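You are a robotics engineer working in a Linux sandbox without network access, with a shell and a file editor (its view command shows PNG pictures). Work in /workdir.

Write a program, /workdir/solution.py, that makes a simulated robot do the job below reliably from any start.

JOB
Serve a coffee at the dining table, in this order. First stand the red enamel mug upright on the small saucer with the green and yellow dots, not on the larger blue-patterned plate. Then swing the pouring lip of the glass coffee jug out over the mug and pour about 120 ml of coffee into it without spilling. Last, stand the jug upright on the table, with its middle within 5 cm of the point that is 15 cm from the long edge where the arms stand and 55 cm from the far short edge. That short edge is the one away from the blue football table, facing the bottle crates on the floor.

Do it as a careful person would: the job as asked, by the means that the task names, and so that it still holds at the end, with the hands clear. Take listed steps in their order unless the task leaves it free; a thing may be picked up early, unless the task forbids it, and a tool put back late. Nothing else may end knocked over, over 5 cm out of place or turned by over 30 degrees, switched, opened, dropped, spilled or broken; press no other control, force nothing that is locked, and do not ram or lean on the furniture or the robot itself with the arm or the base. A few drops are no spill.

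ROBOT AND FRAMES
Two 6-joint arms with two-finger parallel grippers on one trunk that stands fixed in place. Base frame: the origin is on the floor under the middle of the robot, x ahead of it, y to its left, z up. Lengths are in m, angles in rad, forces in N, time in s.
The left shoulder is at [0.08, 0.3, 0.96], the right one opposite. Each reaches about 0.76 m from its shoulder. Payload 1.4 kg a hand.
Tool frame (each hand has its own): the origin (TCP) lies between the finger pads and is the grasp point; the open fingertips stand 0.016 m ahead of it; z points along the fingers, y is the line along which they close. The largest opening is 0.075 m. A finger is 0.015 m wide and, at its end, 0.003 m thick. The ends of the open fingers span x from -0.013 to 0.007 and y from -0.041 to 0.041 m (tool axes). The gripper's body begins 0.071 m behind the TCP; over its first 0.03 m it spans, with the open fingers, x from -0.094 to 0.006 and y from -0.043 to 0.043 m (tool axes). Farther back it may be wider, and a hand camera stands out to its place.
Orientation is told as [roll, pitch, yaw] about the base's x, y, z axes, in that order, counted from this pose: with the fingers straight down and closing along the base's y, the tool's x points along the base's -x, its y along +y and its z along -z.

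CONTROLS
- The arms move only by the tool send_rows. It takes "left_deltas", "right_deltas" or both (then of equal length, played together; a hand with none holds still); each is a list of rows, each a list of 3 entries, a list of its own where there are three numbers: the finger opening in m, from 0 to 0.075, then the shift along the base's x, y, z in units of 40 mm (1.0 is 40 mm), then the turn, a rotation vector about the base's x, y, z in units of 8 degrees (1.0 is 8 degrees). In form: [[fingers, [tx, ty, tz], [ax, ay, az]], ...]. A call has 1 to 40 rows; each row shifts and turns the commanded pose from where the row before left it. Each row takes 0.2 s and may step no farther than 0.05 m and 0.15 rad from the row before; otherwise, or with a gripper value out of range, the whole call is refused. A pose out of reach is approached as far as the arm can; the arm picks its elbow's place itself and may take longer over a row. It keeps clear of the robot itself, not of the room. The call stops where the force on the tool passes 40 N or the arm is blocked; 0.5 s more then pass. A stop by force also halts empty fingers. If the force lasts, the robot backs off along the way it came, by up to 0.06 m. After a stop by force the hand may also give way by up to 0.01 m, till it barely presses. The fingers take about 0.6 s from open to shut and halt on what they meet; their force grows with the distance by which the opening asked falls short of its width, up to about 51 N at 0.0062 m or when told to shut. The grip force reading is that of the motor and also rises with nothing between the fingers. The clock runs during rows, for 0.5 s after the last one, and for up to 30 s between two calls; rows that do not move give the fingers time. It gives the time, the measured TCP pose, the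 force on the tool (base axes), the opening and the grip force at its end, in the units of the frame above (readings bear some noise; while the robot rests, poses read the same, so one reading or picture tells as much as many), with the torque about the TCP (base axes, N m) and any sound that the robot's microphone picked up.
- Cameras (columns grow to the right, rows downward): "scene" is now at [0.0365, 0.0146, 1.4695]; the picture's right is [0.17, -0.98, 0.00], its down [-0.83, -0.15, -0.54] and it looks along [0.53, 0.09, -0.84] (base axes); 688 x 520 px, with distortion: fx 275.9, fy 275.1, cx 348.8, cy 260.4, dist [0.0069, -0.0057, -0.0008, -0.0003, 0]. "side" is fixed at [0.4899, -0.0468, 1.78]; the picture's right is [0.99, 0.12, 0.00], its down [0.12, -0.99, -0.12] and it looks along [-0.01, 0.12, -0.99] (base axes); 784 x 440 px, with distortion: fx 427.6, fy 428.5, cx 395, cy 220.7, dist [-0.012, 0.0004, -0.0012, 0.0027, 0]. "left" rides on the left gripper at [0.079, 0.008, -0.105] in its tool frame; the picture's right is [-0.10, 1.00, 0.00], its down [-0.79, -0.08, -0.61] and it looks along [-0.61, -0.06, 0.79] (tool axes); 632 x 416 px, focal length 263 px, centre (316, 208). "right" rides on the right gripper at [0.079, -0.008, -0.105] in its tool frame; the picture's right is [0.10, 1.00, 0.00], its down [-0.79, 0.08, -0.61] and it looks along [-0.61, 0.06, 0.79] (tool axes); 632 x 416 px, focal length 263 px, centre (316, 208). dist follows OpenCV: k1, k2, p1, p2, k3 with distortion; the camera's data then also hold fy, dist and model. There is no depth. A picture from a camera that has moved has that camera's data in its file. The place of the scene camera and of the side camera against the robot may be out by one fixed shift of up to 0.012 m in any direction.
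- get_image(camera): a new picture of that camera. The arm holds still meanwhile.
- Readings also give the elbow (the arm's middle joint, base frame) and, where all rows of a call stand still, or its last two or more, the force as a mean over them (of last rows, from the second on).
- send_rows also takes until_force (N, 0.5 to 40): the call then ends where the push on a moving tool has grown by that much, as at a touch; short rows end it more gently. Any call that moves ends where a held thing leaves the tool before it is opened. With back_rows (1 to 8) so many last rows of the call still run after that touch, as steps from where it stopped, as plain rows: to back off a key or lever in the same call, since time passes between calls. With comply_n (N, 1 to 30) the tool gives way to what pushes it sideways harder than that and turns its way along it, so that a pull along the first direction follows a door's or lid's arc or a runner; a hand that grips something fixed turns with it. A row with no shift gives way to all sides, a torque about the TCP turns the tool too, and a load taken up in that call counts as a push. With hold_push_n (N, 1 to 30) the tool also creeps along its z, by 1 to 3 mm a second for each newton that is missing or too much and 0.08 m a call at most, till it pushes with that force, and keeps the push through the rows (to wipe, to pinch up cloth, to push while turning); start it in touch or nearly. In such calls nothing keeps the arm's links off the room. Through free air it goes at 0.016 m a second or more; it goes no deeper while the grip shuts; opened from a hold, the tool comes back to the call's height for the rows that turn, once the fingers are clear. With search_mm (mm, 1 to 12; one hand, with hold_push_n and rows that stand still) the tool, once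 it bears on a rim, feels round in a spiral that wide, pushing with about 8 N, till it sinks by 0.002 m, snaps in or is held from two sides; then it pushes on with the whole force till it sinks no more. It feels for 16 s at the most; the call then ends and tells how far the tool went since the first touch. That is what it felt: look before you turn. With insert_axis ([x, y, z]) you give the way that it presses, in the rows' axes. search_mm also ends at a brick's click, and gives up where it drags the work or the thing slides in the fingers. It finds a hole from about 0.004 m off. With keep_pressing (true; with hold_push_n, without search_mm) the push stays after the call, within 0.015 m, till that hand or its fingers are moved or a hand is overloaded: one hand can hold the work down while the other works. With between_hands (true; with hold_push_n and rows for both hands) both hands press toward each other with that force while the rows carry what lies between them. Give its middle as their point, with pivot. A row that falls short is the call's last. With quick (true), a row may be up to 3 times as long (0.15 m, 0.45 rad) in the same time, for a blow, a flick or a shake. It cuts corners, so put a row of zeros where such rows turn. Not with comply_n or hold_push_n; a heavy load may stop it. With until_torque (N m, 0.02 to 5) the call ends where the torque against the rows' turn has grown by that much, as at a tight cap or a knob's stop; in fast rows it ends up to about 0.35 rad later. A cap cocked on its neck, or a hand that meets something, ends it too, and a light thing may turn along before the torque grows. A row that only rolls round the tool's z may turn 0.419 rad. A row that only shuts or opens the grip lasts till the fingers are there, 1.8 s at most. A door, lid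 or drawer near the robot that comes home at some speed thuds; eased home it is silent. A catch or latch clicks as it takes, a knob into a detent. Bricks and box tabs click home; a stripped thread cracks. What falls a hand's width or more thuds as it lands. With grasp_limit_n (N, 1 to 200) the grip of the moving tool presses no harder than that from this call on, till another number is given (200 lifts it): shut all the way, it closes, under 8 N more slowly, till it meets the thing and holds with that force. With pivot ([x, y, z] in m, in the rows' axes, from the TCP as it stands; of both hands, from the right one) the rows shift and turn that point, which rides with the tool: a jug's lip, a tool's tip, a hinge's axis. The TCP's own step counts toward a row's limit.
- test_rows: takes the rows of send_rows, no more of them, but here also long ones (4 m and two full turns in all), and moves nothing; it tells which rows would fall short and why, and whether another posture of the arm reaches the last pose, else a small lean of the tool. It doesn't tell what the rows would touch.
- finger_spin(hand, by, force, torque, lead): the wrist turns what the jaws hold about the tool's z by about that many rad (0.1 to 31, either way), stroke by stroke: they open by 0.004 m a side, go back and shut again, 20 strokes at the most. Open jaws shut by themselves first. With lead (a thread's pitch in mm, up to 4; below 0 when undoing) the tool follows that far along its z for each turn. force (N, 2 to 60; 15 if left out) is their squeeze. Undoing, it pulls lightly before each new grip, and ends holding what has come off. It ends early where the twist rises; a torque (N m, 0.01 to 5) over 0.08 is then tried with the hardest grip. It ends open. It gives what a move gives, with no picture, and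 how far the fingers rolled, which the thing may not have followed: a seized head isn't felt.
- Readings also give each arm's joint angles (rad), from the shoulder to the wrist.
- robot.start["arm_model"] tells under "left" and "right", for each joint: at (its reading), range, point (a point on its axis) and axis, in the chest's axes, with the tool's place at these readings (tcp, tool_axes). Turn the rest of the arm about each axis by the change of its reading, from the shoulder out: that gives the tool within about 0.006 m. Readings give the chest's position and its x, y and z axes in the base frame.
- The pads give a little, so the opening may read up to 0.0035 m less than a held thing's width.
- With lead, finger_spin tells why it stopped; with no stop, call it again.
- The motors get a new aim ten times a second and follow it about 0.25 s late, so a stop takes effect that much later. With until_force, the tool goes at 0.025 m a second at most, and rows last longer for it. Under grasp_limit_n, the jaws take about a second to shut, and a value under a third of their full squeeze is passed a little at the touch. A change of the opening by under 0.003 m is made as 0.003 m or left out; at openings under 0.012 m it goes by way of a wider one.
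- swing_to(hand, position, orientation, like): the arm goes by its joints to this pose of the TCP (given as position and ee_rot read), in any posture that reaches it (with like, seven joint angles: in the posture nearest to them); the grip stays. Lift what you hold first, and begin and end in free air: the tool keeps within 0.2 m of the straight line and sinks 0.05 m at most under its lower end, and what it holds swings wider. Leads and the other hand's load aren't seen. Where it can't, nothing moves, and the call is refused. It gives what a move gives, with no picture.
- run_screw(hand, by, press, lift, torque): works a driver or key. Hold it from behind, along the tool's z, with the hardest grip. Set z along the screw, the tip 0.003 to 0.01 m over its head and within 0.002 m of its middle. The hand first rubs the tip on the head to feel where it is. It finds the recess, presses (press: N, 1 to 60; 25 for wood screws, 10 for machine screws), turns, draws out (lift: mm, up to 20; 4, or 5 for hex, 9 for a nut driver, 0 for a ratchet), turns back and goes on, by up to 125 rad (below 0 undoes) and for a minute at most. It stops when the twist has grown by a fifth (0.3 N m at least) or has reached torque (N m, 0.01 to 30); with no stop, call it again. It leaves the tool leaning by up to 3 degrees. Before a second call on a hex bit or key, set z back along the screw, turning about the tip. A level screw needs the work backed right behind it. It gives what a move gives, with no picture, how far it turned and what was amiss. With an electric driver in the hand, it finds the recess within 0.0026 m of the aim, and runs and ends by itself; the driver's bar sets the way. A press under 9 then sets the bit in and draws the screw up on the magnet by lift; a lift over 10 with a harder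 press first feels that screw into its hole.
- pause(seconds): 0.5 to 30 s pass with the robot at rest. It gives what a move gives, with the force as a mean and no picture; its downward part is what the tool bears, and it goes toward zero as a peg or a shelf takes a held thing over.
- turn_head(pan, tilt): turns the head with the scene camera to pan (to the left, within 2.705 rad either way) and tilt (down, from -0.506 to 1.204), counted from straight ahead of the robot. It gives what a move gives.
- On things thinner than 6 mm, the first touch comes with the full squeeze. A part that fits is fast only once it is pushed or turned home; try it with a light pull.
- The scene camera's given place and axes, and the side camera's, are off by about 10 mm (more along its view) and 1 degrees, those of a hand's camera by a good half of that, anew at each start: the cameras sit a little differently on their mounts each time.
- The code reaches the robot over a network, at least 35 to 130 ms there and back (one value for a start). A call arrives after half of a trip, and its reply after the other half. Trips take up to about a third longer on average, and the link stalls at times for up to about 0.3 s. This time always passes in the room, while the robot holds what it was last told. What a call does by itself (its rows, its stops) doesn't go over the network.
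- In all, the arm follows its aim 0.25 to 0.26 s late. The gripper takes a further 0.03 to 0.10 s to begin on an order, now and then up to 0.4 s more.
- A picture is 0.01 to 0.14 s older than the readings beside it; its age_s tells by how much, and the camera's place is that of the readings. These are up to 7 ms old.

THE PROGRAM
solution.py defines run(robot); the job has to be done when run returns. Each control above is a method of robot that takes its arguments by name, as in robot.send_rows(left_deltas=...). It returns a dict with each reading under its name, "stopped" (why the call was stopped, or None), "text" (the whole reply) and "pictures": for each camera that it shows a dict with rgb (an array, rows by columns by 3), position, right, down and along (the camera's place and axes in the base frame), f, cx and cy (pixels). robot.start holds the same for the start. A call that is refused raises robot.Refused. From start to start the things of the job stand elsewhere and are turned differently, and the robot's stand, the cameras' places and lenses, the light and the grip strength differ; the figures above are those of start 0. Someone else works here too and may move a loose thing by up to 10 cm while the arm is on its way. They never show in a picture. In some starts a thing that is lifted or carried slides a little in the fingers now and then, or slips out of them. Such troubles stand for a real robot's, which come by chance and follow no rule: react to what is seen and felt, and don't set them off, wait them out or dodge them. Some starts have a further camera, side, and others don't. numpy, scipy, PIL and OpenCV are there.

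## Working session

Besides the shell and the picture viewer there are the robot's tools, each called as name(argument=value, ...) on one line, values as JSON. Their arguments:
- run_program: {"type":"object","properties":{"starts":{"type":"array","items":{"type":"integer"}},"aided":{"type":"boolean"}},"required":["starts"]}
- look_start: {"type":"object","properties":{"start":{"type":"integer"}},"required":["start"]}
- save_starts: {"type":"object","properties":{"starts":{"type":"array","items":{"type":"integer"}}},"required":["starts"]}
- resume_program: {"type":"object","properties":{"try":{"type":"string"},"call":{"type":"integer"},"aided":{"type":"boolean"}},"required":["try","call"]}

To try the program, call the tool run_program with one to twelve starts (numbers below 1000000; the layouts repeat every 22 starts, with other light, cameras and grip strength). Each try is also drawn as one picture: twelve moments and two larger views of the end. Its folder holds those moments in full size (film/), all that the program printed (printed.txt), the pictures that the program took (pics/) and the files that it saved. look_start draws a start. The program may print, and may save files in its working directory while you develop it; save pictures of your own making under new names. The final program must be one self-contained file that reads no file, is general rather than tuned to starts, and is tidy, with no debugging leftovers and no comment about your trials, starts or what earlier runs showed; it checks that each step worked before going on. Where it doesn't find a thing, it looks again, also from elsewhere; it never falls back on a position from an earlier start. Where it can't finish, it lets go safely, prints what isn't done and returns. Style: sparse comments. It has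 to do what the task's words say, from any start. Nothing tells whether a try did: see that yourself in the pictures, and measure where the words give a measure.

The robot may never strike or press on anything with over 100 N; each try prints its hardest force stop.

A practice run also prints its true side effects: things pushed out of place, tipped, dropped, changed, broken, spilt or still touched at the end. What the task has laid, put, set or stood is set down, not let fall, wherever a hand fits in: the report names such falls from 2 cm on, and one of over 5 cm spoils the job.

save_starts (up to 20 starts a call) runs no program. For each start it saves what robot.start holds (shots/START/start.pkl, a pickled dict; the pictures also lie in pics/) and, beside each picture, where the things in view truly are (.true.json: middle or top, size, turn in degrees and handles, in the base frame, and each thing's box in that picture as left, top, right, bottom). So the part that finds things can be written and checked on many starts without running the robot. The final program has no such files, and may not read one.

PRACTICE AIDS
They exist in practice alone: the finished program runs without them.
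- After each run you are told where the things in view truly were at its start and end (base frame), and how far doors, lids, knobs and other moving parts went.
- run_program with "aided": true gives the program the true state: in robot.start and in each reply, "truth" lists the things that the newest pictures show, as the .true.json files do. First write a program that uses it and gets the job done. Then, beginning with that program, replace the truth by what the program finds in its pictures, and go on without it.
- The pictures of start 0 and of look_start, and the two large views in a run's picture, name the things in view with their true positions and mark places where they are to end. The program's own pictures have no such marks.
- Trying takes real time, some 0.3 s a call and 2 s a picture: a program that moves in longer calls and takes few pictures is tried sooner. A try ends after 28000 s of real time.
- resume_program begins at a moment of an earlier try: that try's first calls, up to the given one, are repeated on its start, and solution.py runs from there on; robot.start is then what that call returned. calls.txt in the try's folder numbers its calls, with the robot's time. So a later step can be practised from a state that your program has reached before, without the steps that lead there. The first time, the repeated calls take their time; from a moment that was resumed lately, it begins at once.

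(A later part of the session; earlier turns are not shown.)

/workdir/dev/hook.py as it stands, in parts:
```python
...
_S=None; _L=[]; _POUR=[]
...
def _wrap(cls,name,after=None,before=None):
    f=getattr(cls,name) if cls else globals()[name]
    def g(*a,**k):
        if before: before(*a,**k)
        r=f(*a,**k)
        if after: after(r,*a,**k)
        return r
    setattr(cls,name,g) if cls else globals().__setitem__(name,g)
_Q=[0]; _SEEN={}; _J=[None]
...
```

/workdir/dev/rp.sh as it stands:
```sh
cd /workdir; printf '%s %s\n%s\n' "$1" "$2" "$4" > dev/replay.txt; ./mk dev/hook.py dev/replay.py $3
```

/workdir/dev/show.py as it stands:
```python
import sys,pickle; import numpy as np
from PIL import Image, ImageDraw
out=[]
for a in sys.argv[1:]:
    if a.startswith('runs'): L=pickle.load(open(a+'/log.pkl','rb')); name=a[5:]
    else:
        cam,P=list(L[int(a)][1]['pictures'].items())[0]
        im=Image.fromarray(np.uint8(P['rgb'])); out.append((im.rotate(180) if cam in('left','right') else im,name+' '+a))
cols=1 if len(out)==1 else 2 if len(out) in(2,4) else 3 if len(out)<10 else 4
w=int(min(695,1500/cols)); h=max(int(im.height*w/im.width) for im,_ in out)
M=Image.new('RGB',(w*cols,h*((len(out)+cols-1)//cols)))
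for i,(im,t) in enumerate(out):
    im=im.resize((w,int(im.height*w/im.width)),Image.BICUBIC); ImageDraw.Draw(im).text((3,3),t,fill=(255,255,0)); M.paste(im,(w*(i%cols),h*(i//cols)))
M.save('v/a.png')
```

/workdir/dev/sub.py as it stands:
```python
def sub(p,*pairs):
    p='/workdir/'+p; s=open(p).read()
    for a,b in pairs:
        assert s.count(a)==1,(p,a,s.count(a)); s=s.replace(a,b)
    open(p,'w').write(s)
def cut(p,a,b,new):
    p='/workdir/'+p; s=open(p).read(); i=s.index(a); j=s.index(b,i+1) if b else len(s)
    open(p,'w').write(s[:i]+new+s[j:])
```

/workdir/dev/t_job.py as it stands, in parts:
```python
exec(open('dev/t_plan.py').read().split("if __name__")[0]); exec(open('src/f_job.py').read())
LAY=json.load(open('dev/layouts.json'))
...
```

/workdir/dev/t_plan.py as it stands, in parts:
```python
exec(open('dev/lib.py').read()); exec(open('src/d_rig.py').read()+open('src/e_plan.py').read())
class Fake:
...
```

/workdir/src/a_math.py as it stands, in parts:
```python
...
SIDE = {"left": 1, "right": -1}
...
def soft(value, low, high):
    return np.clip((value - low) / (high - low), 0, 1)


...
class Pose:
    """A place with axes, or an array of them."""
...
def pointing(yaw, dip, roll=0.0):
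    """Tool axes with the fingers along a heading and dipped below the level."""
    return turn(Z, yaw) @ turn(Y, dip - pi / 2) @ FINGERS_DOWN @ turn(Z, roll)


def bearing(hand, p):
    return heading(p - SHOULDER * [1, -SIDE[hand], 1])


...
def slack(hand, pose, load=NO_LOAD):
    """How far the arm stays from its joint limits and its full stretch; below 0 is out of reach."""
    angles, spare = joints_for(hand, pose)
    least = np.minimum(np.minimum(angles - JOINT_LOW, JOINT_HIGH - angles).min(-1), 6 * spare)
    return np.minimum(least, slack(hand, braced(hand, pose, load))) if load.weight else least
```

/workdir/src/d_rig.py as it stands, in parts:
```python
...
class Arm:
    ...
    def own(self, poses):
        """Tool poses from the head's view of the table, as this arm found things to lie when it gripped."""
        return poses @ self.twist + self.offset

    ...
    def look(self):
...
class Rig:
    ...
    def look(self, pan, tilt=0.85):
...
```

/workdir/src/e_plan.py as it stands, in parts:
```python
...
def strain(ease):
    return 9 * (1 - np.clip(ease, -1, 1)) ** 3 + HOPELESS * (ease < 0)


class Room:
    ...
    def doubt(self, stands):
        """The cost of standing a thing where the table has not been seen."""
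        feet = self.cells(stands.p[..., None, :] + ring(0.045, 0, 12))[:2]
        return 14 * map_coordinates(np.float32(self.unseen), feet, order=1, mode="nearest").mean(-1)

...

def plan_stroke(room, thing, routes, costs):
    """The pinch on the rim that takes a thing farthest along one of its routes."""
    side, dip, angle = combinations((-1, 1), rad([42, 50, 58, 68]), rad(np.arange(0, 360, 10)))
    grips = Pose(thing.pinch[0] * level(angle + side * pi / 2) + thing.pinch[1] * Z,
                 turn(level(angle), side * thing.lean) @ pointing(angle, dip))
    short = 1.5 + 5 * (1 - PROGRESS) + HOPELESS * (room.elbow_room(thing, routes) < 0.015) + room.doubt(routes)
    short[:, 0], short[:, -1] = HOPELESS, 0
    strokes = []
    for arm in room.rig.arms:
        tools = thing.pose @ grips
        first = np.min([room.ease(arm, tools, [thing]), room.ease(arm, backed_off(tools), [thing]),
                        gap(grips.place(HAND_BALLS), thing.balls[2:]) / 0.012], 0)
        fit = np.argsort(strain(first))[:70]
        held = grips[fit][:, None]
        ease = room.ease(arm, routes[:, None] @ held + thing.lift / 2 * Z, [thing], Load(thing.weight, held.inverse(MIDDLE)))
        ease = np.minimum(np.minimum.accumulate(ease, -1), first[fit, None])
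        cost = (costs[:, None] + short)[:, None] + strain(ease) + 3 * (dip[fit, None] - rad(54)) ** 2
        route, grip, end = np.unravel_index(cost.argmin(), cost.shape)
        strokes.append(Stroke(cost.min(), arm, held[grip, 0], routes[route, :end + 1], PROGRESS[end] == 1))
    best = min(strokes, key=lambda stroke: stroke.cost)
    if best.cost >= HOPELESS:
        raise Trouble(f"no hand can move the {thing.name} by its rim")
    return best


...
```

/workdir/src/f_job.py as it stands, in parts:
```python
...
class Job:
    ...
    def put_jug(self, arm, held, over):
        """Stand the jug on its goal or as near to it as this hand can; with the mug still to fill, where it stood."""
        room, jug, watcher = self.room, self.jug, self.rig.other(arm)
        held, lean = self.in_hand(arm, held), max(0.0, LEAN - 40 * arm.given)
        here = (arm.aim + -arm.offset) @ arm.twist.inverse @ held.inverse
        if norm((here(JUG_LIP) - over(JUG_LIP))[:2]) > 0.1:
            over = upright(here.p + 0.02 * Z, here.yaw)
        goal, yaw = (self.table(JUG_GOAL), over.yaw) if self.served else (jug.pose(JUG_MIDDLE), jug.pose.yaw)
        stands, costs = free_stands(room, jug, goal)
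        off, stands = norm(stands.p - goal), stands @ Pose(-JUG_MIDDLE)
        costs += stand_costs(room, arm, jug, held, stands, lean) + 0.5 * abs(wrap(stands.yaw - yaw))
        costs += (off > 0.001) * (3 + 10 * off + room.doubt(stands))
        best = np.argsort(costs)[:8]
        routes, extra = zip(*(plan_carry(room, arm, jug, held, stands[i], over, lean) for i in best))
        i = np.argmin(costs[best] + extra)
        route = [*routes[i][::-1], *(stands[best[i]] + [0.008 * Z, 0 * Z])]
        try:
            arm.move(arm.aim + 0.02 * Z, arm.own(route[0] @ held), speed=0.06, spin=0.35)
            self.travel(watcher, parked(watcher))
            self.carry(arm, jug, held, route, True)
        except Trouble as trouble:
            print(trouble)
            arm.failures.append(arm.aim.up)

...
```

```bash
cd /workdir && cat dev/t_tilt.py; echo ------; cat dev/firstdose.py; echo -----; head -c 1500 dev/t_level.py; echo; cat dev/wv.py; grep -l "true \[" runs/*/trace.txt | tr '\n' ' '
```

```text
import glob,pickle,re,sys
exec(''.join(open(f).read() for f in sorted(glob.glob('src/[a-e]_*.py'))))
np.set_printoptions(precision=1,suppress=True,linewidth=200)
def pose(r,h): return Pose(r[h+'_position'],Rotation.from_euler('xyz',r[h+'_ee_rot']).as_matrix()@FINGERS_DOWN)
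def last(L,i,key):
    while key not in L[i][1]: i-=1
    return L[i][1]
def jugt(L,i):
    while True:
        for t in L[i][1].get('truth') or []:
            if t['name']=='coffee jug': return t
        i-=1
for r in sorted(glob.glob('runs/02[56]_*')):
    L=pickle.load(open(r+'/log.pkl','rb')); T=open(r+'/trace.txt').read().split('\n'); out=[]
    for l in T:
        m=re.match(r'\[(\d+) \d+s\] took jug (\w+)',l)
        if m and not out: g,h=int(m.group(1)),m.group(2)
        m=re.match(r'\[(\d+) \d+s\]   lip q(\S+) .* tilt (\S+) guess .* true .* tilt (\d+)',l)
        if m:
            i=int(m.group(1)); a,b=pose(last(L,g,h+'_position'),h),pose(last(L,i,h+'_position'),h)
            est=np.degrees(np.arccos((b.R@a.R.T)[2,2])); tr=int(m.group(4))
            out.append('%d:%+.1f/%+.1f(q%s)'%(tr,tr-est,tr-float(m.group(3)),m.group(2)))
        if ' dose ' in l: out.append('|')
    print(r[5:],h,' '.join(out))
------
import sys,pickle,glob,re,cv2,numpy as np
def files(run):
    L=pickle.load(open(run+'/log.pkl','rb'))
    fs=sorted(x for x in glob.glob(run+'/pics/*.png') if '/000_' not in x)
    return dict(zip([i for i,e in enumerate(L) if e[0]=='pic'],fs))
ims=[]
for r in sys.argv[1:]:
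    m=re.search(r'\[(\d+) \d+s\] dose',open(r+'/trace.txt').read())
    im=cv2.imread(files(r)[int(m.group(1))])[::-1,::-1].copy()
    cv2.putText(im,r[5:],(5,400),0,0.6,(0,255,255),2); ims.append(im)
while len(ims)%3: ims.append(0*im)
cv2.imwrite('v/a.png',np.vstack([np.hstack(ims[i:i+3]) for i in range(0,len(ims),3)]))
-----
import re
exec(open('dev/lib.py').read())
A={0:56.2,1:61.8,4:57.9,10:62.1,11:61.8,2:62.6,3:63.5,5:59.1,6:58.3,7:59.9,8:62.4,9:58.0}
data=[]
for r in sorted(glob.glob('runs/02[56]_*')):
    s=int(r.split('start')[1])
    if s not in A: continue
    C=calls(r); T=open(r+'/trace.txt').read().split('\n')
    end=[i for i,l in enumerate(T) if ' dose ' in l][0]
    tk=[i for i,l in enumerate(T[:end]) if 'took jug' in l][-1]; h=T[tk].split()[4]
    num=lambda l:int(l[1:].split()[0])
    P=[d['pictures'][h] for n,st,d in C if n=='pic' and h in d['pictures']][:3]; mount=fit_mount(h,P).pose
    def tr(i):
        while True:
            for t in C[i][2].get('truth') or []:
                if t['name']=='coffee jug': return truepose(t)
            i-=1
    hv=[]; g=None
    for l in T[tk-5:tk-2]:
        i=num(l); v=hview(h,C[i][2]['pictures'][h],C[i][1],mount)
        f=fit_near(v,Jug().outline,g or tr(i),NEXT_LOOK if g else FIRST_LOOK); g=f.pose; hv.append((v,f))
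    sv=[]
    for l in T[:end]:
        if ' survey ' in l:
            i=num(l); v=sview(C[i][2]['pictures']['scene'],C[i][1]); f=fit_near(v,jug_body,tr(i),FROM_ABOVE); sv.append((v,Fit(on:=upright([*f.pose.p[:2],TABLE_Z],f.pose.yaw),f.quality),f.pose))
    data.append((s,A[s],hv,sv))
    print(s,A[s],'hand',[(round(1e3*coffee_in_jug(v,f.pose),1),round(f.quality,2)) for v,f in hv],'scene',[round(1e3*coffee_in_jug(v,p),1) for v,f,p in sv],flush=True)
pickle.dump(data,open('/tmp/level.pkl','wb'))

import sys,pickle; import numpy as np
from PIL import Image, ImageDraw
# crops of the watcher's last pictures around the mug: wv.py n runs...
import re
n=int(sys.argv[1]); rows=[]
for run in sys.argv[2:]:
    L=pickle.load(open(run+'/log.pkl','rb'))
    tr=[l for l in open(run+'/trace.txt') if 'survey' in l][-1]
    m=re.search(r'mug\(([-\d.]+) ([-\d.]+)',tr); p=np.array([float(m[1]),float(m[2]),0.79])
    idx=[int(re.match(r'\[(\d+)',l)[1]) for l in open(run+'/trace.txt') if '  ml ' in l][-n:]
    row=[]
    for i in idx:
        P=list(L[i][1]['pictures'].values())[0]; d=p-np.array(P['position']); z=d@P['along']
        u=P['cx']+P['f']*(d@P['right'])/z; v=P['cy']+P['f']*(d@P['down'])/z
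        im=Image.fromarray(np.uint8(P['rgb'])).crop((int(u-105),int(v-105),int(u+105),int(v+105))).rotate(180).resize((380,380),Image.BICUBIC)
        ImageDraw.Draw(im).text((3,3),run[5:]+' %d'%i,fill=(255,255,0)); row.append(im)
    rows+=row
c=4 if n in(1,2,4) else 3; M=Image.new('RGB',(380*c,380*((len(rows)+c-1)//c)))
for i,t in enumerate(rows): M.paste(t,(380*(i%c),380*(i//c)))
M.save('v/a.png')
runs/025_start0/trace.txt runs/025_start1/trace.txt runs/025_start4/trace.txt runs/026_start10/trace.txt runs/026_start11/trace.txt runs/026_start2/trace.txt runs/026_start3/trace.txt runs/026_start5/trace.txt runs/026_start6/trace.txt runs/026_start7/trace.txt runs/026_start8/trace.txt runs/026_start9/trace.txt 
```

```bash
cd /workdir && python dev/show.py runs/053_start25 77 81 runs/053_start24 126 132; grep "see mug\|saucer" runs/053_start25/trace.txt | sed -n 7,22p | cut -c1-150
```

```text
[31 44s]   see mug q0.52 [ 2  3 -4] y0 t2.5
[31 44s]   see saucer q0.73 [-9 -2  7] y0 t0.9 [ 6  6 43]
[35 49s]   see mug q0.47 [-1  1  0] y0 t1.3
[35 49s]   see saucer q0.76 [0 0 0] y0 t1.0 [-3  2 -2]
[42 66s] survey mug(0.551 -0.049 0.768 y159 t0) saucer(0.550 -0.042 0.760 y0 t0) jug(0.521 -0.287 0.760 y-60 t0) goal [ 0.59  -0.325] depth 43.0
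[60 98s] survey mug(0.551 -0.049 0.768 y159 t0) saucer(0.550 -0.042 0.760 y0 t0) jug(0.606 -0.440 0.760 y6 t0) goal [ 0.59  -0.325] depth 42.1
[77 133s]   see mug q0.75 [ -9   9 -11] y-1 t1.4
[77 133s]   see saucer q0.65 [ 7 14 14] y0 t1.1 [ -7 -13 -14]
[79 137s]   see mug q0.77 [ 0 -1 -1] y0 t1.6
[81 138s]   see mug q0.78 [0 0 0] y0 t1.6
[83 143s]   see mug q0.71 [ 0 -1 -1] y0 t1.5
[85 145s]   see mug q0.73 [0 0 1] y0 t1.4
[87 147s]   see mug q0.72 [0 0 0] y0 t1.4
[89 148s]   see mug q0.74 [0 0 0] y0 t1.5
[91 153s]   see mug q0.74 [0 0 0] y0 t1.4
[93 155s]   see mug q0.72 [0 0 0] y0 t1.4
```

View /workdir/v/a.png

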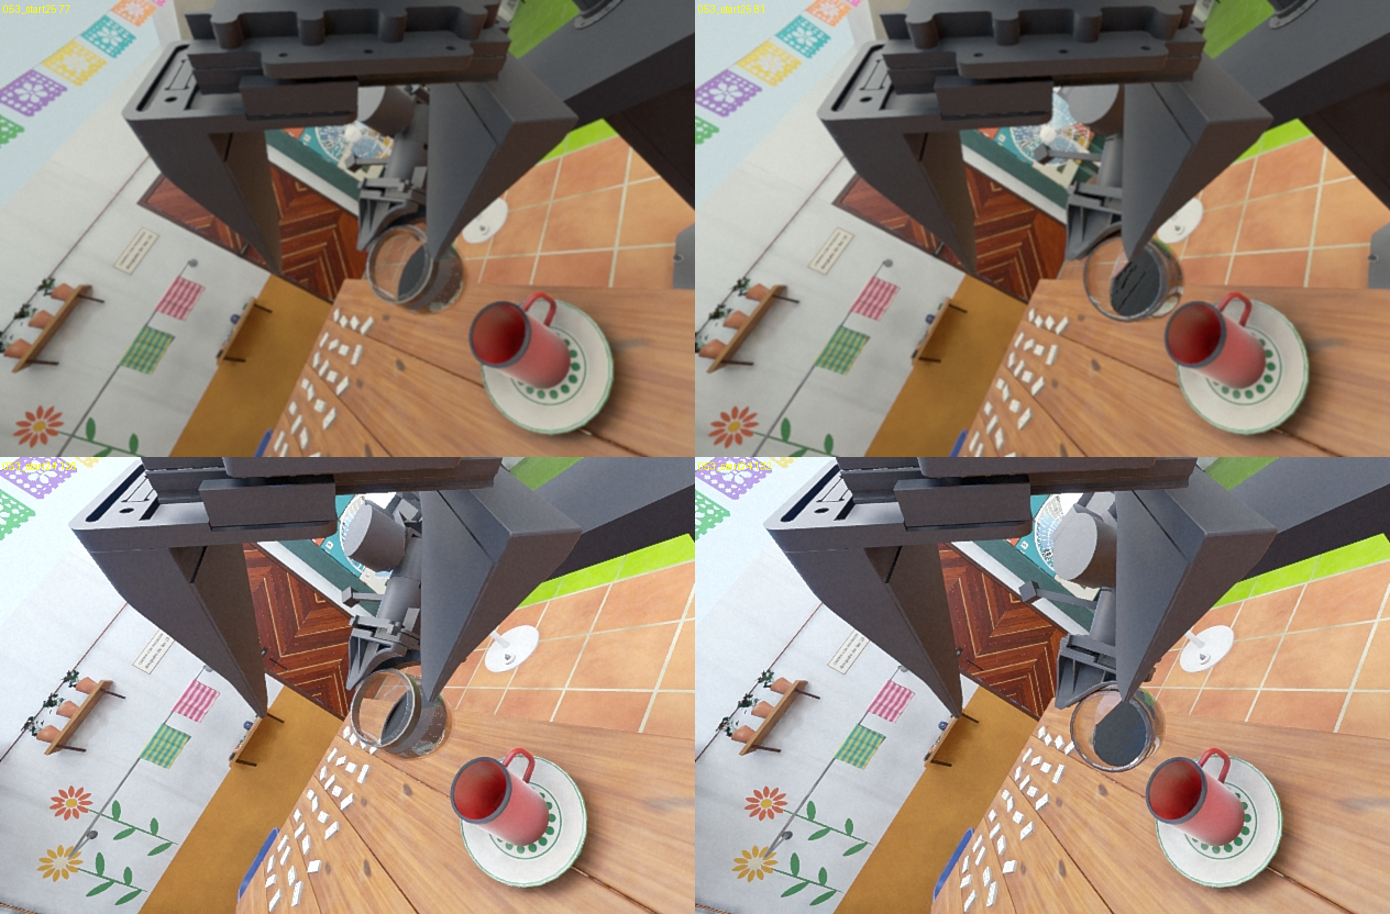

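```bash
cd /workdir && cp -r src old/src4 && python - <<'EOF'
exec(open('dev/sub.py').read())
sub('src/e_plan.py',
('''def plan_stroke(room, thing, routes, costs):''','''def remoteness(thing, stands):
    """The cost of having to take a thing up by its rim at these poses."""
    rims = stands.p + thing.pinch[1] * Z
    reach = np.max([slack(hand, Pose(rims, pointing(bearing(hand, rims), rad(42)))) for hand in SIDE], 0)
    return 4 * soft(reach, 0.4, -0.2) ** 2


def plan_stroke(room, thing, routes, costs):'''),
('rad([42, 50, 58, 68])','rad([34, 42, 50, 58, 68])'),
('''        cost = (costs[:, None] + short)[:, None] + strain(ease) + 3 * (dip[fit, None] - rad(54)) ** 2
''','''        cost = (costs[:, None] + short)[:, None] + strain(ease) + awkward[fit, None]
'''),
('''    strokes = []
''','''    strokes, awkward = [], 3 * (dip - rad(54)) ** 2 + 5 * (dip < rad(40))
'''),
('np.argsort(strain(first))[:70]','np.argsort(strain(first) + awkward)[:80]'),
)
sub('src/f_job.py',('(3 + 10 * off + room.doubt(stands))','(3 + 10 * off + room.doubt(stands) + remoteness(jug, stands))'))
EOF
sh dev/rp.sh runs/053_start23 104
```

```text
(no output)
```

resume_program(try="053_start23", call=104)

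```text
start 23: the program ran to its end; ended at 236 s after 20 calls; force stops 0; side effects: none; picture: runs/054_start23/film.png
truly, at the start (base frame, m): enamel mug middle [0.534, 0.272, 0.799], turned 64.0 degrees; painted saucer middle [0.551, 0.085, 0.772], turned -96.0 degrees; coffee jug middle [0.558, -0.121, 0.812], turned -1.0 degrees; dining table top [0.9, -0.05, 0.76], turned 0.0 degrees; blank-one domino middle [0.628, -0.506, 0.765], turned -111.0 degrees; six-six domino middle [0.702, -0.414, 0.765], turned -169.0 degrees; one-three domino middle [0.71, -0.498, 0.765], turned 95.0 degrees; green chilli sauce bottle middle [0.781, 0.28, 0.837], turned -90.0 degrees; one-two domino middle [0.636, -0.586, 0.765], turned 72.0 degrees; blank-two domino middle [0.785, -0.418, 0.765], turned 143.0 degrees; blue-rimmed glass middle [0.725, 0.57, 0.818], turned 10.0 degrees; two-five domino middle [0.713, -0.583, 0.765], turned 116.0 degrees
truly, at the end (base frame, m): enamel mug middle [0.566, 0.085, 0.807], turned 23.0 degrees; painted saucer middle [0.551, 0.085, 0.772], turned -96.0 degrees; coffee jug middle [0.63, -0.213, 0.812], turned -66.0 degrees; dining table top [0.9, -0.05, 0.76], turned 0.0 degrees
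replay differs at 14
replay differs at 16
replay differs at 17
replay differs at 18
[19] the mug is not where it was expected
replay differs at 20
replay differs at 21
replay differs at 37
replay differs at 46
replay differs at 47
replay differs at 100
replay differs at 102
replay differs at 103
[124] END cpu 23 ml [0, 72] 118
```

```bash
cd /workdir && cat > dev/e18.py <<'EOF'

_DATA=[]
_see2=see
def see(v,t,o,g,w):
    r=_see2(v,t,o,g,w)
    if t.name=='jug' and o is jug_body:
        j=_J[0]; arm=[a for a in j.rig.arms if a.laden][0]
        T0=dict(_S.T)
        head=j.rig.look(j.pan); own=arm.look()
        pk=lambda p:(np.array(p.p),np.array(p.R))
        pv=lambda x:dict(rgb=x.rgb.astype(np.float16),cov=x.covered,focal=x.focal,centre=x.centre,pose=pk(x.pose))
        _DATA.append(dict(call=len(_S.log),watch=pv(v),head=pv(head),own=pv(own),hand=pk(own.hand),arm=arm.hand,seen=pk(r),guess=pk(g),mug=pk(_SEEN['mug']),
            truth=dict(_S.T),pose=pk(arm.pose),twist=pk(arm.twist),offset=arm.offset,held=pk(_H[0]),held0=pk(_H[1]),onset=j.onset,poured=j.poured,depths=list(j.depths),doses=len(_POUR),
            other=pk(j.rig.other(arm).pose),survey=pk(j.mug.pose),q=_Q[0],table=pk(j.table)))
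        _pk.dump(_DATA,open('data.pkl','wb'))
    return r
_H=[None,None]
_wrap(Job,'in_hand',lambda r,j,a,h:_H.__setitem__(slice(0,2),[r,h]))
EOF
./mk dev/hook.py dev/e18.py; df -h /workdir | tail -1; du -sh runs
```

```text
/dev/vda        252G  5.9G   76G   8% /
3.8G	runs
```

run_program(starts=[29,30,31,32,33,34,35,36,37,38,39,40], aided=true)

```text
start 29: the program ran to its end; ended at 175 s after 105 calls; force stops 0; side effects: none; picture: runs/055_start29/film.png
truly, at the start (base frame, m): enamel mug middle [0.528, 0.284, 0.799], turned -92.0 degrees; painted saucer middle [0.553, 0.043, 0.772], turned -14.0 degrees; coffee jug middle [0.616, -0.261, 0.812], turned -128.0 degrees; dining table top [0.9, -0.15, 0.76], turned 0.0 degrees; four-six domino middle [0.623, -0.525, 0.765], turned 146.0 degrees; blue-rimmed glass middle [0.725, 0.47, 0.818], turned 10.0 degrees; blank-one domino middle [0.628, -0.606, 0.765], turned -111.0 degrees; green chilli sauce bottle middle [0.781, 0.18, 0.837], turned -90.0 degrees; one-three domino middle [0.71, -0.598, 0.765], turned 95.0 degrees
truly, at the end (base frame, m): enamel mug middle [0.53, 0.038, 0.807], turned -171.0 degrees; painted saucer middle [0.553, 0.043, 0.772], turned -14.0 degrees; coffee jug middle [0.6, -0.335, 0.812], turned -2.0 degrees; dining table top [0.9, -0.15, 0.76], turned 0.0 degrees
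[105] END cpu 18 ml [0, 60] 116

start 30: the program ran to its end; ended at 188 s after 129 calls; force stops 0; side effects: none; picture: runs/055_start30/film.png
truly, at the start (base frame, m): enamel mug middle [0.587, 0.212, 0.799], turned -11.0 degrees; painted saucer middle [0.563, -0.061, 0.772], turned -148.0 degrees; coffee jug middle [0.612, -0.357, 0.812], turned -116.0 degrees; dining table top [0.9, -0.15, 0.76], turned 0.0 degrees; four-six domino middle [0.623, -0.525, 0.765], turned 146.0 degrees; blue-rimmed glass middle [0.725, 0.47, 0.818], turned 10.0 degrees; six-six domino middle [0.702, -0.514, 0.765], turned -169.0 degrees; blank-one domino middle [0.628, -0.606, 0.765], turned -111.0 degrees; one-three domino middle [0.71, -0.598, 0.765], turned 95.0 degrees
truly, at the end (base frame, m): enamel mug middle [0.578, -0.072, 0.807], turned -9.0 degrees; painted saucer middle [0.563, -0.061, 0.772], turned -148.0 degrees; coffee jug middle [0.619, -0.322, 0.812], turned -61.0 degrees; dining table top [0.9, -0.15, 0.76], turned 0.0 degrees
[129] END cpu 20 ml [0, 39, 97] 113

start 31: the program ran to its end; ended at 189 s after 113 calls; force stops 0; side effects: none; picture: runs/055_start31/film.png
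truly, at the start (base frame, m): enamel mug middle [0.576, 0.41, 0.799], turned 51.0 degrees; painted saucer middle [0.564, 0.112, 0.772], turned 138.0 degrees; coffee jug middle [0.668, -0.151, 0.812], turned 46.0 degrees; dining table top [0.9, 0.05, 0.76], turned 0.0 degrees; four-six domino middle [0.623, -0.325, 0.765], turned 146.0 degrees; blank-one domino middle [0.628, -0.406, 0.765], turned -111.0 degrees; one-two domino middle [0.636, -0.486, 0.765], turned 72.0 degrees; six-six domino middle [0.702, -0.314, 0.765], turned -169.0 degrees; one-three domino middle [0.71, -0.398, 0.765], turned 95.0 degrees; two-six domino middle [0.625, -0.568, 0.765], turned 58.0 degrees; blank-two domino middle [0.785, -0.318, 0.765], turned 143.0 degrees; three-four domino middle [0.786, -0.4, 0.765], turned 100.0 degrees; two-two domino middle [0.716, -0.577, 0.765], turned -17.0 degrees
truly, at the end (base frame, m): enamel mug middle [0.576, 0.107, 0.807], turned 2.0 degrees; painted saucer middle [0.564, 0.112, 0.772], turned 138.0 degrees; coffee jug middle [0.61, -0.105, 0.812], turned -145.0 degrees; dining table top [0.9, 0.05, 0.76], turned 0.0 degrees
[113] END cpu 17 ml [0, 97] 118

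start 32: the program ran to its end; ended at 528 s after 300 calls; force stops 0; side effects: none; picture: runs/055_start32/film.png
truly, at the start (base frame, m): enamel mug middle [0.643, 0.286, 0.799], turned -29.0 degrees; painted saucer middle [0.544, 0.082, 0.772], turned 98.0 degrees; coffee jug middle [0.593, -0.212, 0.812], turned 74.0 degrees; four-six domino middle [0.623, -0.525, 0.765], turned 146.0 degrees; blue-rimmed glass middle [0.725, 0.47, 0.818], turned 10.0 degrees; six-six domino middle [0.702, -0.514, 0.765], turned -169.0 degrees; blank-one domino middle [0.628, -0.606, 0.765], turned -111.0 degrees; one-three domino middle [0.71, -0.598, 0.765], turned 95.0 degrees
truly, at the end (base frame, m): enamel mug middle [0.551, 0.069, 0.807], turned -14.0 degrees; painted saucer middle [0.544, 0.082, 0.772], turned 98.0 degrees; coffee jug middle [0.617, -0.321, 0.812], turned -21.0 degrees; dining table top [0.9, -0.15, 0.76], turned 0.0 degrees
[71] the grip on the jug is not sound
[84] the jug has shifted
[93] the jug is not where it was expected
[160] the load has slipped in the right hand
[178] the jug is not where it was expected
[225] the load has slipped in the right hand
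[300] END cpu 53 ml [0, 77] 114

start 33: the program ran to its end; ended at 222 s after 132 calls; force stops 0; side effects: none; picture: runs/055_start33/film.png
truly, at the start (base frame, m): enamel mug middle [0.478, 0.275, 0.799], turned -18.0 degrees; painted saucer middle [0.426, 0.092, 0.772], turned -125.0 degrees; coffee jug middle [0.622, -0.169, 0.812], turned 140.0 degrees; dining table top [0.742, 0.177, 0.76], turned 45.0 degrees; green chilli sauce bottle middle [0.558, 0.361, 0.837], turned -45.0 degrees; citronella candle middle [0.424, 0.495, 0.802], turned 45.0 degrees; blue-rimmed glass middle [0.18, 0.491, 0.818], turned 55.0 degrees; palm basket middle [0.721, 0.199, 0.796], turned 45.0 degrees; tostada middle [0.721, 0.198, 0.783], turned -135.0 degrees; tostada middle [0.72, 0.198, 0.779], turned 45.0 degrees; tostada middle [0.72, 0.199, 0.771], turned -99.0 degrees; tostada middle [0.721, 0.199, 0.767], turned -171.0 degrees; painted plate middle [0.622, 0.651, 0.772], turned 120.0 degrees; four-six domino middle [0.812, -0.284, 0.765], turned -169.0 degrees; blue-rimmed glass middle [0.428, 0.739, 0.818], turned -136.0 degrees
truly, at the end (base frame, m): enamel mug middle [0.439, 0.097, 0.807], turned 29.0 degrees; painted saucer middle [0.426, 0.092, 0.772], turned -125.0 degrees; coffee jug middle [0.668, -0.135, 0.812], turned -43.0 degrees; dining table top [0.742, 0.177, 0.76], turned 45.0 degrees; blue-rimmed glass middle [0.18, 0.491, 0.818], turned 55.0 degrees; citronella candle middle [0.424, 0.495, 0.802], turned 45.0 degrees; blue-rimmed glass middle [0.428, 0.739, 0.818], turned -136.0 degrees; green chilli sauce bottle middle [0.558, 0.361, 0.837], turned -45.0 degrees
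[35] the left arm fell short with its load
[132] END cpu 22 ml [0, 85] 116

start 34: the program ran to its end; ended at 132 s after 78 calls; force stops 0; side effects: none; picture: runs/055_start34/film.png
truly, at the start (base frame, m): enamel mug middle [0.588, 0.334, 0.799], turned -110.0 degrees; painted saucer middle [0.555, 0.06, 0.772], turned -23.0 degrees; coffee jug middle [0.689, -0.202, 0.812], turned -91.0 degrees; dining table top [0.85, -0.15, 0.76], turned 0.0 degrees; four-six domino middle [0.573, -0.525, 0.765], turned 146.0 degrees; six-six domino middle [0.652, -0.514, 0.765], turned -169.0 degrees; blue-rimmed glass middle [0.675, 0.47, 0.818], turned 10.0 degrees; blank-one domino middle [0.578, -0.606, 0.765], turned -111.0 degrees; one-three domino middle [0.66, -0.598, 0.765], turned 95.0 degrees; blank-two domino middle [0.735, -0.518, 0.765], turned 143.0 degrees; one-two domino middle [0.586, -0.686, 0.765], turned 72.0 degrees
truly, at the end (base frame, m): enamel mug middle [0.538, 0.055, 0.807], turned -172.0 degrees; painted saucer middle [0.555, 0.06, 0.772], turned -23.0 degrees; coffee jug middle [0.721, -0.135, 0.812], turned -118.0 degrees; dining table top [0.85, -0.15, 0.76], turned 0.0 degrees; four-six domino middle [0.573, -0.525, 0.765], turned 146.0 degrees; blank-one domino middle [0.578, -0.606, 0.765], turned -111.0 degrees
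[14] the mug is not where it was expected
[72] no hand can move the jug by its rim
[73] no hand can move the jug by its rim
[74] no hand can move the jug by its rim
[75] no hand can move the jug by its rim
[76] no hand can move the jug by its rim
[77] no hand can move the jug by its rim
[78] no hand can move the jug by its rim
[78] Not done: the coffee is not poured
[78] Not done: the jug is not in its place
[78] END cpu 32 ml [] 0

start 35: the program ran to its end; ended at 192 s after 120 calls; force stops 0; side effects: none; picture: runs/055_start35/film.png
truly, at the start (base frame, m): enamel mug middle [0.509, 0.337, 0.799], turned 127.0 degrees; painted saucer middle [0.53, -0.01, 0.772], turned -85.0 degrees; coffee jug middle [0.525, -0.331, 0.812], turned 30.0 degrees; dining table top [0.85, -0.2, 0.76], turned 0.0 degrees; four-six domino middle [0.573, -0.575, 0.765], turned 146.0 degrees; blue-rimmed glass middle [0.675, 0.42, 0.818], turned 10.0 degrees; six-six domino middle [0.652, -0.564, 0.765], turned -169.0 degrees; blank-one domino middle [0.578, -0.656, 0.765], turned -111.0 degrees; one-three domino middle [0.66, -0.648, 0.765], turned 95.0 degrees
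truly, at the end (base frame, m): enamel mug middle [0.51, -0.016, 0.807], turned 178.0 degrees; painted saucer middle [0.53, -0.01, 0.772], turned -85.0 degrees; coffee jug middle [0.581, -0.373, 0.812], turned 10.0 degrees; dining table top [0.85, -0.2, 0.76], turned 0.0 degrees; four-six domino middle [0.573, -0.575, 0.765], turned 146.0 degrees
[120] END cpu 20 ml [0, 40, 103] 116

start 36: the program ran to its end; ended at 166 s after 89 calls; force stops 0; side effects: spilled 18 ml or g; tostada basket was pushed out of place; something was spilt; picture: runs/055_start36/film.png
truly, at the start (base frame, m): enamel mug middle [0.662, 0.3, 0.799], turned -28.0 degrees; painted saucer middle [0.54, 0.077, 0.772], turned -91.0 degrees; coffee jug middle [0.672, -0.138, 0.812], turned -86.0 degrees; dining table top [0.9, 0.05, 0.76], turned 0.0 degrees; four-six domino middle [0.623, -0.325, 0.765], turned 146.0 degrees; blank-one domino middle [0.628, -0.406, 0.765], turned -111.0 degrees; one-two domino middle [0.636, -0.486, 0.765], turned 72.0 degrees; six-six domino middle [0.702, -0.314, 0.765], turned -169.0 degrees; one-three domino middle [0.71, -0.398, 0.765], turned 95.0 degrees; two-six domino middle [0.625, -0.568, 0.765], turned 58.0 degrees; two-five domino middle [0.713, -0.483, 0.765], turned 116.0 degrees; blank-two domino middle [0.785, -0.318, 0.765], turned 143.0 degrees; three-four domino middle [0.786, -0.4, 0.765], turned 100.0 degrees; two-two domino middle [0.716, -0.577, 0.765], turned -17.0 degrees; blank-three domino middle [0.785, -0.477, 0.765], turned 155.0 degrees
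truly, at the end (base frame, m): enamel mug middle [0.551, 0.07, 0.807], turned -9.0 degrees; painted saucer middle [0.54, 0.077, 0.772], turned -91.0 degrees; coffee jug middle [0.832, -0.006, 0.812], turned 22.0 degrees; dining table top [0.9, 0.05, 0.76], turned 0.0 degrees
[82] the load has slipped in the right hand
[84] no hand can move the jug by its rim
[85] no hand can move the jug by its rim
[86] no hand can move the jug by its rim
[87] no hand can move the jug by its rim
[88] no hand can move the jug by its rim
[89] no hand can move the jug by its rim
[89] Not done: the coffee is not poured
[89] Not done: the jug is not in its place
[89] END cpu 29 ml [] 0

start 37: the program ran to its end; ended at 173 s after 113 calls; force stops 0; side effects: none; picture: runs/055_start37/film.png
truly, at the start (base frame, m): enamel mug middle [0.561, 0.198, 0.799], turned 27.0 degrees; painted saucer middle [0.552, 0.021, 0.772], turned -105.0 degrees; coffee jug middle [0.617, -0.304, 0.812], turned -105.0 degrees; dining table top [0.9, -0.15, 0.76], turned 0.0 degrees; four-six domino middle [0.623, -0.525, 0.765], turned 146.0 degrees; blue-rimmed glass middle [0.725, 0.47, 0.818], turned 10.0 degrees; six-six domino middle [0.702, -0.514, 0.765], turned -169.0 degrees; blank-one domino middle [0.628, -0.606, 0.765], turned -111.0 degrees; green chilli sauce bottle middle [0.784, 0.18, 0.837], turned -90.0 degrees; one-three domino middle [0.71, -0.598, 0.765], turned 95.0 degrees
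truly, at the end (base frame, m): enamel mug middle [0.566, 0.018, 0.807], turned 9.0 degrees; painted saucer middle [0.552, 0.021, 0.772], turned -105.0 degrees; coffee jug middle [0.604, -0.327, 0.812], turned -78.0 degrees; dining table top [0.9, -0.15, 0.76], turned 0.0 degrees
[113] END cpu 17 ml [0, 83] 128

start 38: the program ran to its end; ended at 187 s after 119 calls; force stops 0; side effects: none; picture: runs/055_start38/film.png
truly, at the start (base frame, m): enamel mug middle [0.551, 0.201, 0.799], turned 127.0 degrees; painted saucer middle [0.559, -0.03, 0.772], turned 180.0 degrees; coffee jug middle [0.592, -0.32, 0.812], turned -178.0 degrees; dining table top [0.9, -0.15, 0.76], turned 0.0 degrees; four-six domino middle [0.623, -0.525, 0.765], turned 146.0 degrees; blue-rimmed glass middle [0.725, 0.47, 0.818], turned 10.0 degrees; six-six domino middle [0.702, -0.514, 0.765], turned -169.0 degrees; blank-one domino middle [0.628, -0.606, 0.765], turned -111.0 degrees; one-three domino middle [0.71, -0.598, 0.765], turned 95.0 degrees
truly, at the end (base frame, m): enamel mug middle [0.536, -0.034, 0.807], turned 173.0 degrees; painted saucer middle [0.559, -0.03, 0.772], turned 180.0 degrees; coffee jug middle [0.616, -0.325, 0.812], turned -73.0 degrees; dining table top [0.9, -0.15, 0.76], turned 0.0 degrees
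[119] END cpu 19 ml [0, 67] 116

start 39: the program ran to its end; ended at 296 s after 177 calls; force stops 0; side effects: spilled 8 ml or g; something was spilt; picture: runs/055_start39/film.png
truly, at the start (base frame, m): enamel mug middle [0.6, 0.158, 0.799], turned -132.0 degrees; painted saucer middle [0.527, -0.032, 0.772], turned -119.0 degrees; coffee jug middle [0.501, -0.272, 0.812], turned 103.0 degrees; dining table top [0.85, -0.2, 0.76], turned 0.0 degrees; blue-rimmed glass middle [0.675, 0.42, 0.818], turned 10.0 degrees; four-six domino middle [0.573, -0.575, 0.765], turned 146.0 degrees; six-six domino middle [0.652, -0.564, 0.765], turned -169.0 degrees; green chilli sauce bottle middle [0.747, 0.13, 0.837], turned -90.0 degrees; palm basket middle [0.747, -0.1, 0.796], turned 0.0 degrees; tostada middle [0.747, -0.1, 0.783], turned 180.0 degrees; tostada middle [0.747, -0.1, 0.779], turned 0.0 degrees; tostada middle [0.747, -0.1, 0.771], turned -144.0 degrees; blank-one domino middle [0.578, -0.656, 0.765], turned -111.0 degrees; blank-two domino middle [0.735, -0.568, 0.765], turned 143.0 degrees
truly, at the end (base frame, m): enamel mug middle [0.508, -0.035, 0.807], turned -168.0 degrees; painted saucer middle [0.527, -0.032, 0.772], turned -119.0 degrees; coffee jug middle [0.582, -0.382, 0.812], turned 11.0 degrees; dining table top [0.85, -0.2, 0.76], turned 0.0 degrees; four-six domino middle [0.573, -0.575, 0.765], turned 146.0 degrees
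[113] the load has slipped in the right hand
[177] END cpu 28 ml [0, 8, 72] 114

start 40: the program ran to its end; ended at 379 s after 208 calls; force stops 0; side effects: none; picture: runs/055_start40/film.png
truly, at the start (base frame, m): enamel mug middle [0.639, 0.245, 0.799], turned -7.0 degrees; painted saucer middle [0.532, -0.026, 0.772], turned -122.0 degrees; coffee jug middle [0.517, -0.297, 0.812], turned -99.0 degrees; four-six domino middle [0.573, -0.525, 0.765], turned 146.0 degrees; blue-rimmed glass middle [0.675, 0.47, 0.818], turned 10.0 degrees; six-six domino middle [0.652, -0.514, 0.765], turned -169.0 degrees; blank-one domino middle [0.578, -0.606, 0.765], turned -111.0 degrees; one-three domino middle [0.66, -0.598, 0.765], turned 95.0 degrees; green chilli sauce bottle middle [0.791, 0.18, 0.837], turned -90.0 degrees; blank-two domino middle [0.735, -0.518, 0.765], turned 143.0 degrees; one-two domino middle [0.586, -0.686, 0.765], turned 72.0 degrees
truly, at the end (base frame, m): enamel mug middle [0.546, -0.033, 0.807], turned -10.0 degrees; painted saucer middle [0.532, -0.026, 0.772], turned -122.0 degrees; coffee jug middle [0.566, -0.326, 0.812], turned -55.0 degrees; four-six domino middle [0.573, -0.525, 0.765], turned 146.0 degrees; blank-one domino middle [0.578, -0.606, 0.765], turned -111.0 degrees
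[19] the mug is not where it was expected
[92] the load has slipped in the right hand
[117] the load has slipped in the right hand
[208] END cpu 36 ml [0, 94] 114
```

```bash
cd /workdir; grep -v "  see " runs/055_start34/trace.txt | cut -c1-190 | head -24; echo; grep -v "  see mug" runs/055_start36/trace.txt | cut -c1-190 | sed -n 4,42p
```

```text
[5 4s] mount left q0.92
[10 9s] mount right q0.90
[11 9s] table (0.862 -0.156 0.760 y-1 t0) q0.37
[12 9s] survey mug(0.616 0.347 0.760 y-111 t0) saucer(0.568 0.057 0.760 y0 t0) jug(0.730 -0.208 0.760 y-3 t0) goal [ 0.59  -0.323] depth 40.5
[12 9s] shift mug left cost 0.4 dip 50 head 37 -> (0.568 0.057 0.768 y-171 t0) True
[14 16s] >>> the mug is not where it was expected
[17 23s] survey mug(0.584 0.435 0.760 y-117 t0) saucer(0.566 0.056 0.760 y0 t0) jug(0.730 -0.208 0.760 y-3 t0) goal [ 0.59  -0.323] depth 40.5
[17 23s] shift mug left cost 0.4 dip 50 head 1 -> (0.566 0.056 0.768 y-177 t0) True
[32 41s] took mug left w 0.0063 off [0 4 2] [-1.  1.  0.] offset [-27  14  13]
[33 49s] carried left w 0.0062 err [1 1 7] [-0. -1.  1.] gap 6 F [-5.6, 1.4, -2.1]
[51 78s] survey mug(0.578 0.055 0.768 y-174 t0) saucer(0.572 0.058 0.760 y0 t0) jug(0.730 -0.209 0.760 y-3 t0) goal [ 0.59  -0.323] depth 40.5
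[51 78s] plan left cost 7.1 az -54 dip 7
[51 78s] shift jug right cost 17.6 dip 33 head 8 -> (0.731 -0.145 0.760 y-20 t0) False
[67 100s] took jug right w 0.0095 off [3 9 4] [ 0. -0. -1.] offset [-11  -5  -6]
[70 109s] carried right w 0.0362 err [ 0 -2 -7] [-0.  1.  0.] gap 8 F [6.2, 1.3, -0.3]
[72 114s] survey mug(0.579 0.055 0.768 y-174 t0) saucer(0.572 0.058 0.760 y0 t0) jug(0.761 -0.155 0.760 y-27 t0) goal [ 0.59  -0.323] depth 40.8
[72 114s] plan left cost 7.1 az -54 dip 7
[72 114s] >>> no hand can move the jug by its rim
[73 114s] survey mug(0.579 0.055 0.768 y-174 t0) saucer(0.573 0.058 0.760 y0 t0) jug(0.761 -0.155 0.760 y-27 t0) goal [ 0.59  -0.323] depth 41.1
[73 114s] plan left cost 7.1 az -54 dip 7
[73 114s] >>> no hand can move the jug by its rim
[74 114s] survey mug(0.579 0.055 0.768 y-174 t0) saucer(0.573 0.058 0.760 y0 t0) jug(0.761 -0.155 0.760 y-27 t0) goal [ 0.59  -0.323] depth 40.9
[74 114s] plan left cost 7.1 az -54 dip 7
[74 114s] >>> no hand can move the jug by its rim

[13 10s] survey mug(0.654 0.312 0.760 y-27 t0) saucer(0.547 0.080 0.760 y0 t0) jug(0.706 -0.129 0.760 y3 t0) goal [ 0.64  -0.118] depth 43.5
[13 10s] shift mug left cost 0.1 dip 50 head -25 -> (0.547 0.080 0.768 y-12 t0) True
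[28 30s] took mug left w 0.0057 off [ 5  3 -2] [-2.  2. -0.] offset [-11  -6   0]
[29 37s] carried left w 0.0047 err [2 1 7] [-1. -1. -0.] gap 5 F [-3.6, 3.1, -1.3]
[31 43s]   see saucer q0.72 [-8 -8 14] y0 t2.7 [ 7  3 43]
[34 46s]   see saucer q0.77 [0 1 0] y0 t2.8 [-2  1  8]
[41 64s] survey mug(0.549 0.077 0.768 y-9 t0) saucer(0.546 0.081 0.760 y0 t0) jug(0.707 -0.129 0.760 y3 t0) goal [ 0.64  -0.118] depth 43.5
[41 64s] plan right cost 1.9 az 60 dip 0
[41 64s] shift jug right cost 8.5 dip 33 head 2 -> (0.707 -0.129 0.760 y50 t0) True
[43 71s]   see jug q0.72 [-8  4  2] y0 t3.7
[47 75s]   see jug q0.58 [ 1 -4  0] y0 t3.8
[50 78s]   see jug q0.47 [ 1 -2  0] y-1 t3.5
[54 82s]   see jug q0.55 [-2  1  0] y0 t3.7
[56 84s]   see jug q0.49 [-2  3  0] y1 t4.2
[56 84s] took jug right w 0.0086 off [ 9 -6  3] [-0.  0. -2.] offset [-11   3   1]
[59 94s] carried right w 0.0364 err [ 1  2 -9] [-0.  1. -0.] gap 9 F [7.1, 1.1, 0.5]
[61 99s] survey mug(0.549 0.077 0.768 y-9 t0) saucer(0.546 0.081 0.760 y-9 t0) jug(0.702 -0.120 0.760 y51 t0) goal [ 0.64  -0.118] depth 43.8
[61 99s] plan right cost 1.9 az 60 dip 0
[63 108s]   see jug q0.56 [-8  2  0] y0 t4.2
[67 112s]   see jug q0.54 [ 0 -5  4] y-1 t4.3
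[70 115s]   see jug q0.47 [ 0 -1  1] y1 t4.6
[72 117s]   see jug q0.44 [0 0 1] y0 t5.2
[74 119s]   see jug q0.43 [-2  0  2] y1 t7.5
[74 119s] took jug right w 0.0148 off [6 2 1] [-1.  1.  0.] offset [-10  -4   9]
[75 126s] carried right w 0.0213 err [4 2 3] [ 1. -0.  0.] gap 52 F [3.1, 3.0, -8.3]
[77 130s] in hand q0.22 w 0.0213 [-2  0 -3] [  0. -15.   0.]
[82 147s] carried right w 0.0361 err [ -1  -1 -13] [-0.  1.  0.] gap 13 F [3.2, 1.7, -3.7]
[82 147s] >>> the load has slipped in the right hand
[84 153s] survey mug(0.549 0.077 0.768 y-9 t0) saucer(0.546 0.081 0.760 y-9 t0) jug(0.829 0.025 0.760 y111 t0) goal [ 0.64  -0.118] depth 42.0
[84 153s] plan right cost 2.6 az 60 dip 0
[84 153s] >>> no hand can move the jug by its rim
[85 153s] survey mug(0.549 0.077 0.768 y-9 t0) saucer(0.546 0.081 0.760 y-9 t0) jug(0.829 0.025 0.760 y111 t0) goal [ 0.64  -0.118] depth 42.0
[85 153s] plan right cost 2.6 az 60 dip 0
[85 153s] >>> no hand can move the jug by its rim
[86 153s] survey mug(0.549 0.077 0.768 y-9 t0) saucer(0.546 0.081 0.760 y-9 t0) jug(0.829 0.025 0.760 y111 t0) goal [ 0.64  -0.118] depth 41.9
[86 153s] plan right cost 2.6 az 60 dip 0
[86 153s] >>> no hand can move the jug by its rim
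[87 153s] survey mug(0.549 0.077 0.768 y-9 t0) saucer(0.546 0.081 0.760 y-9 t0) jug(0.829 0.025 0.760 y111 t0) goal [ 0.64  -0.118] depth 42.1
[87 153s] plan right cost 2.6 az 60 dip 0
```

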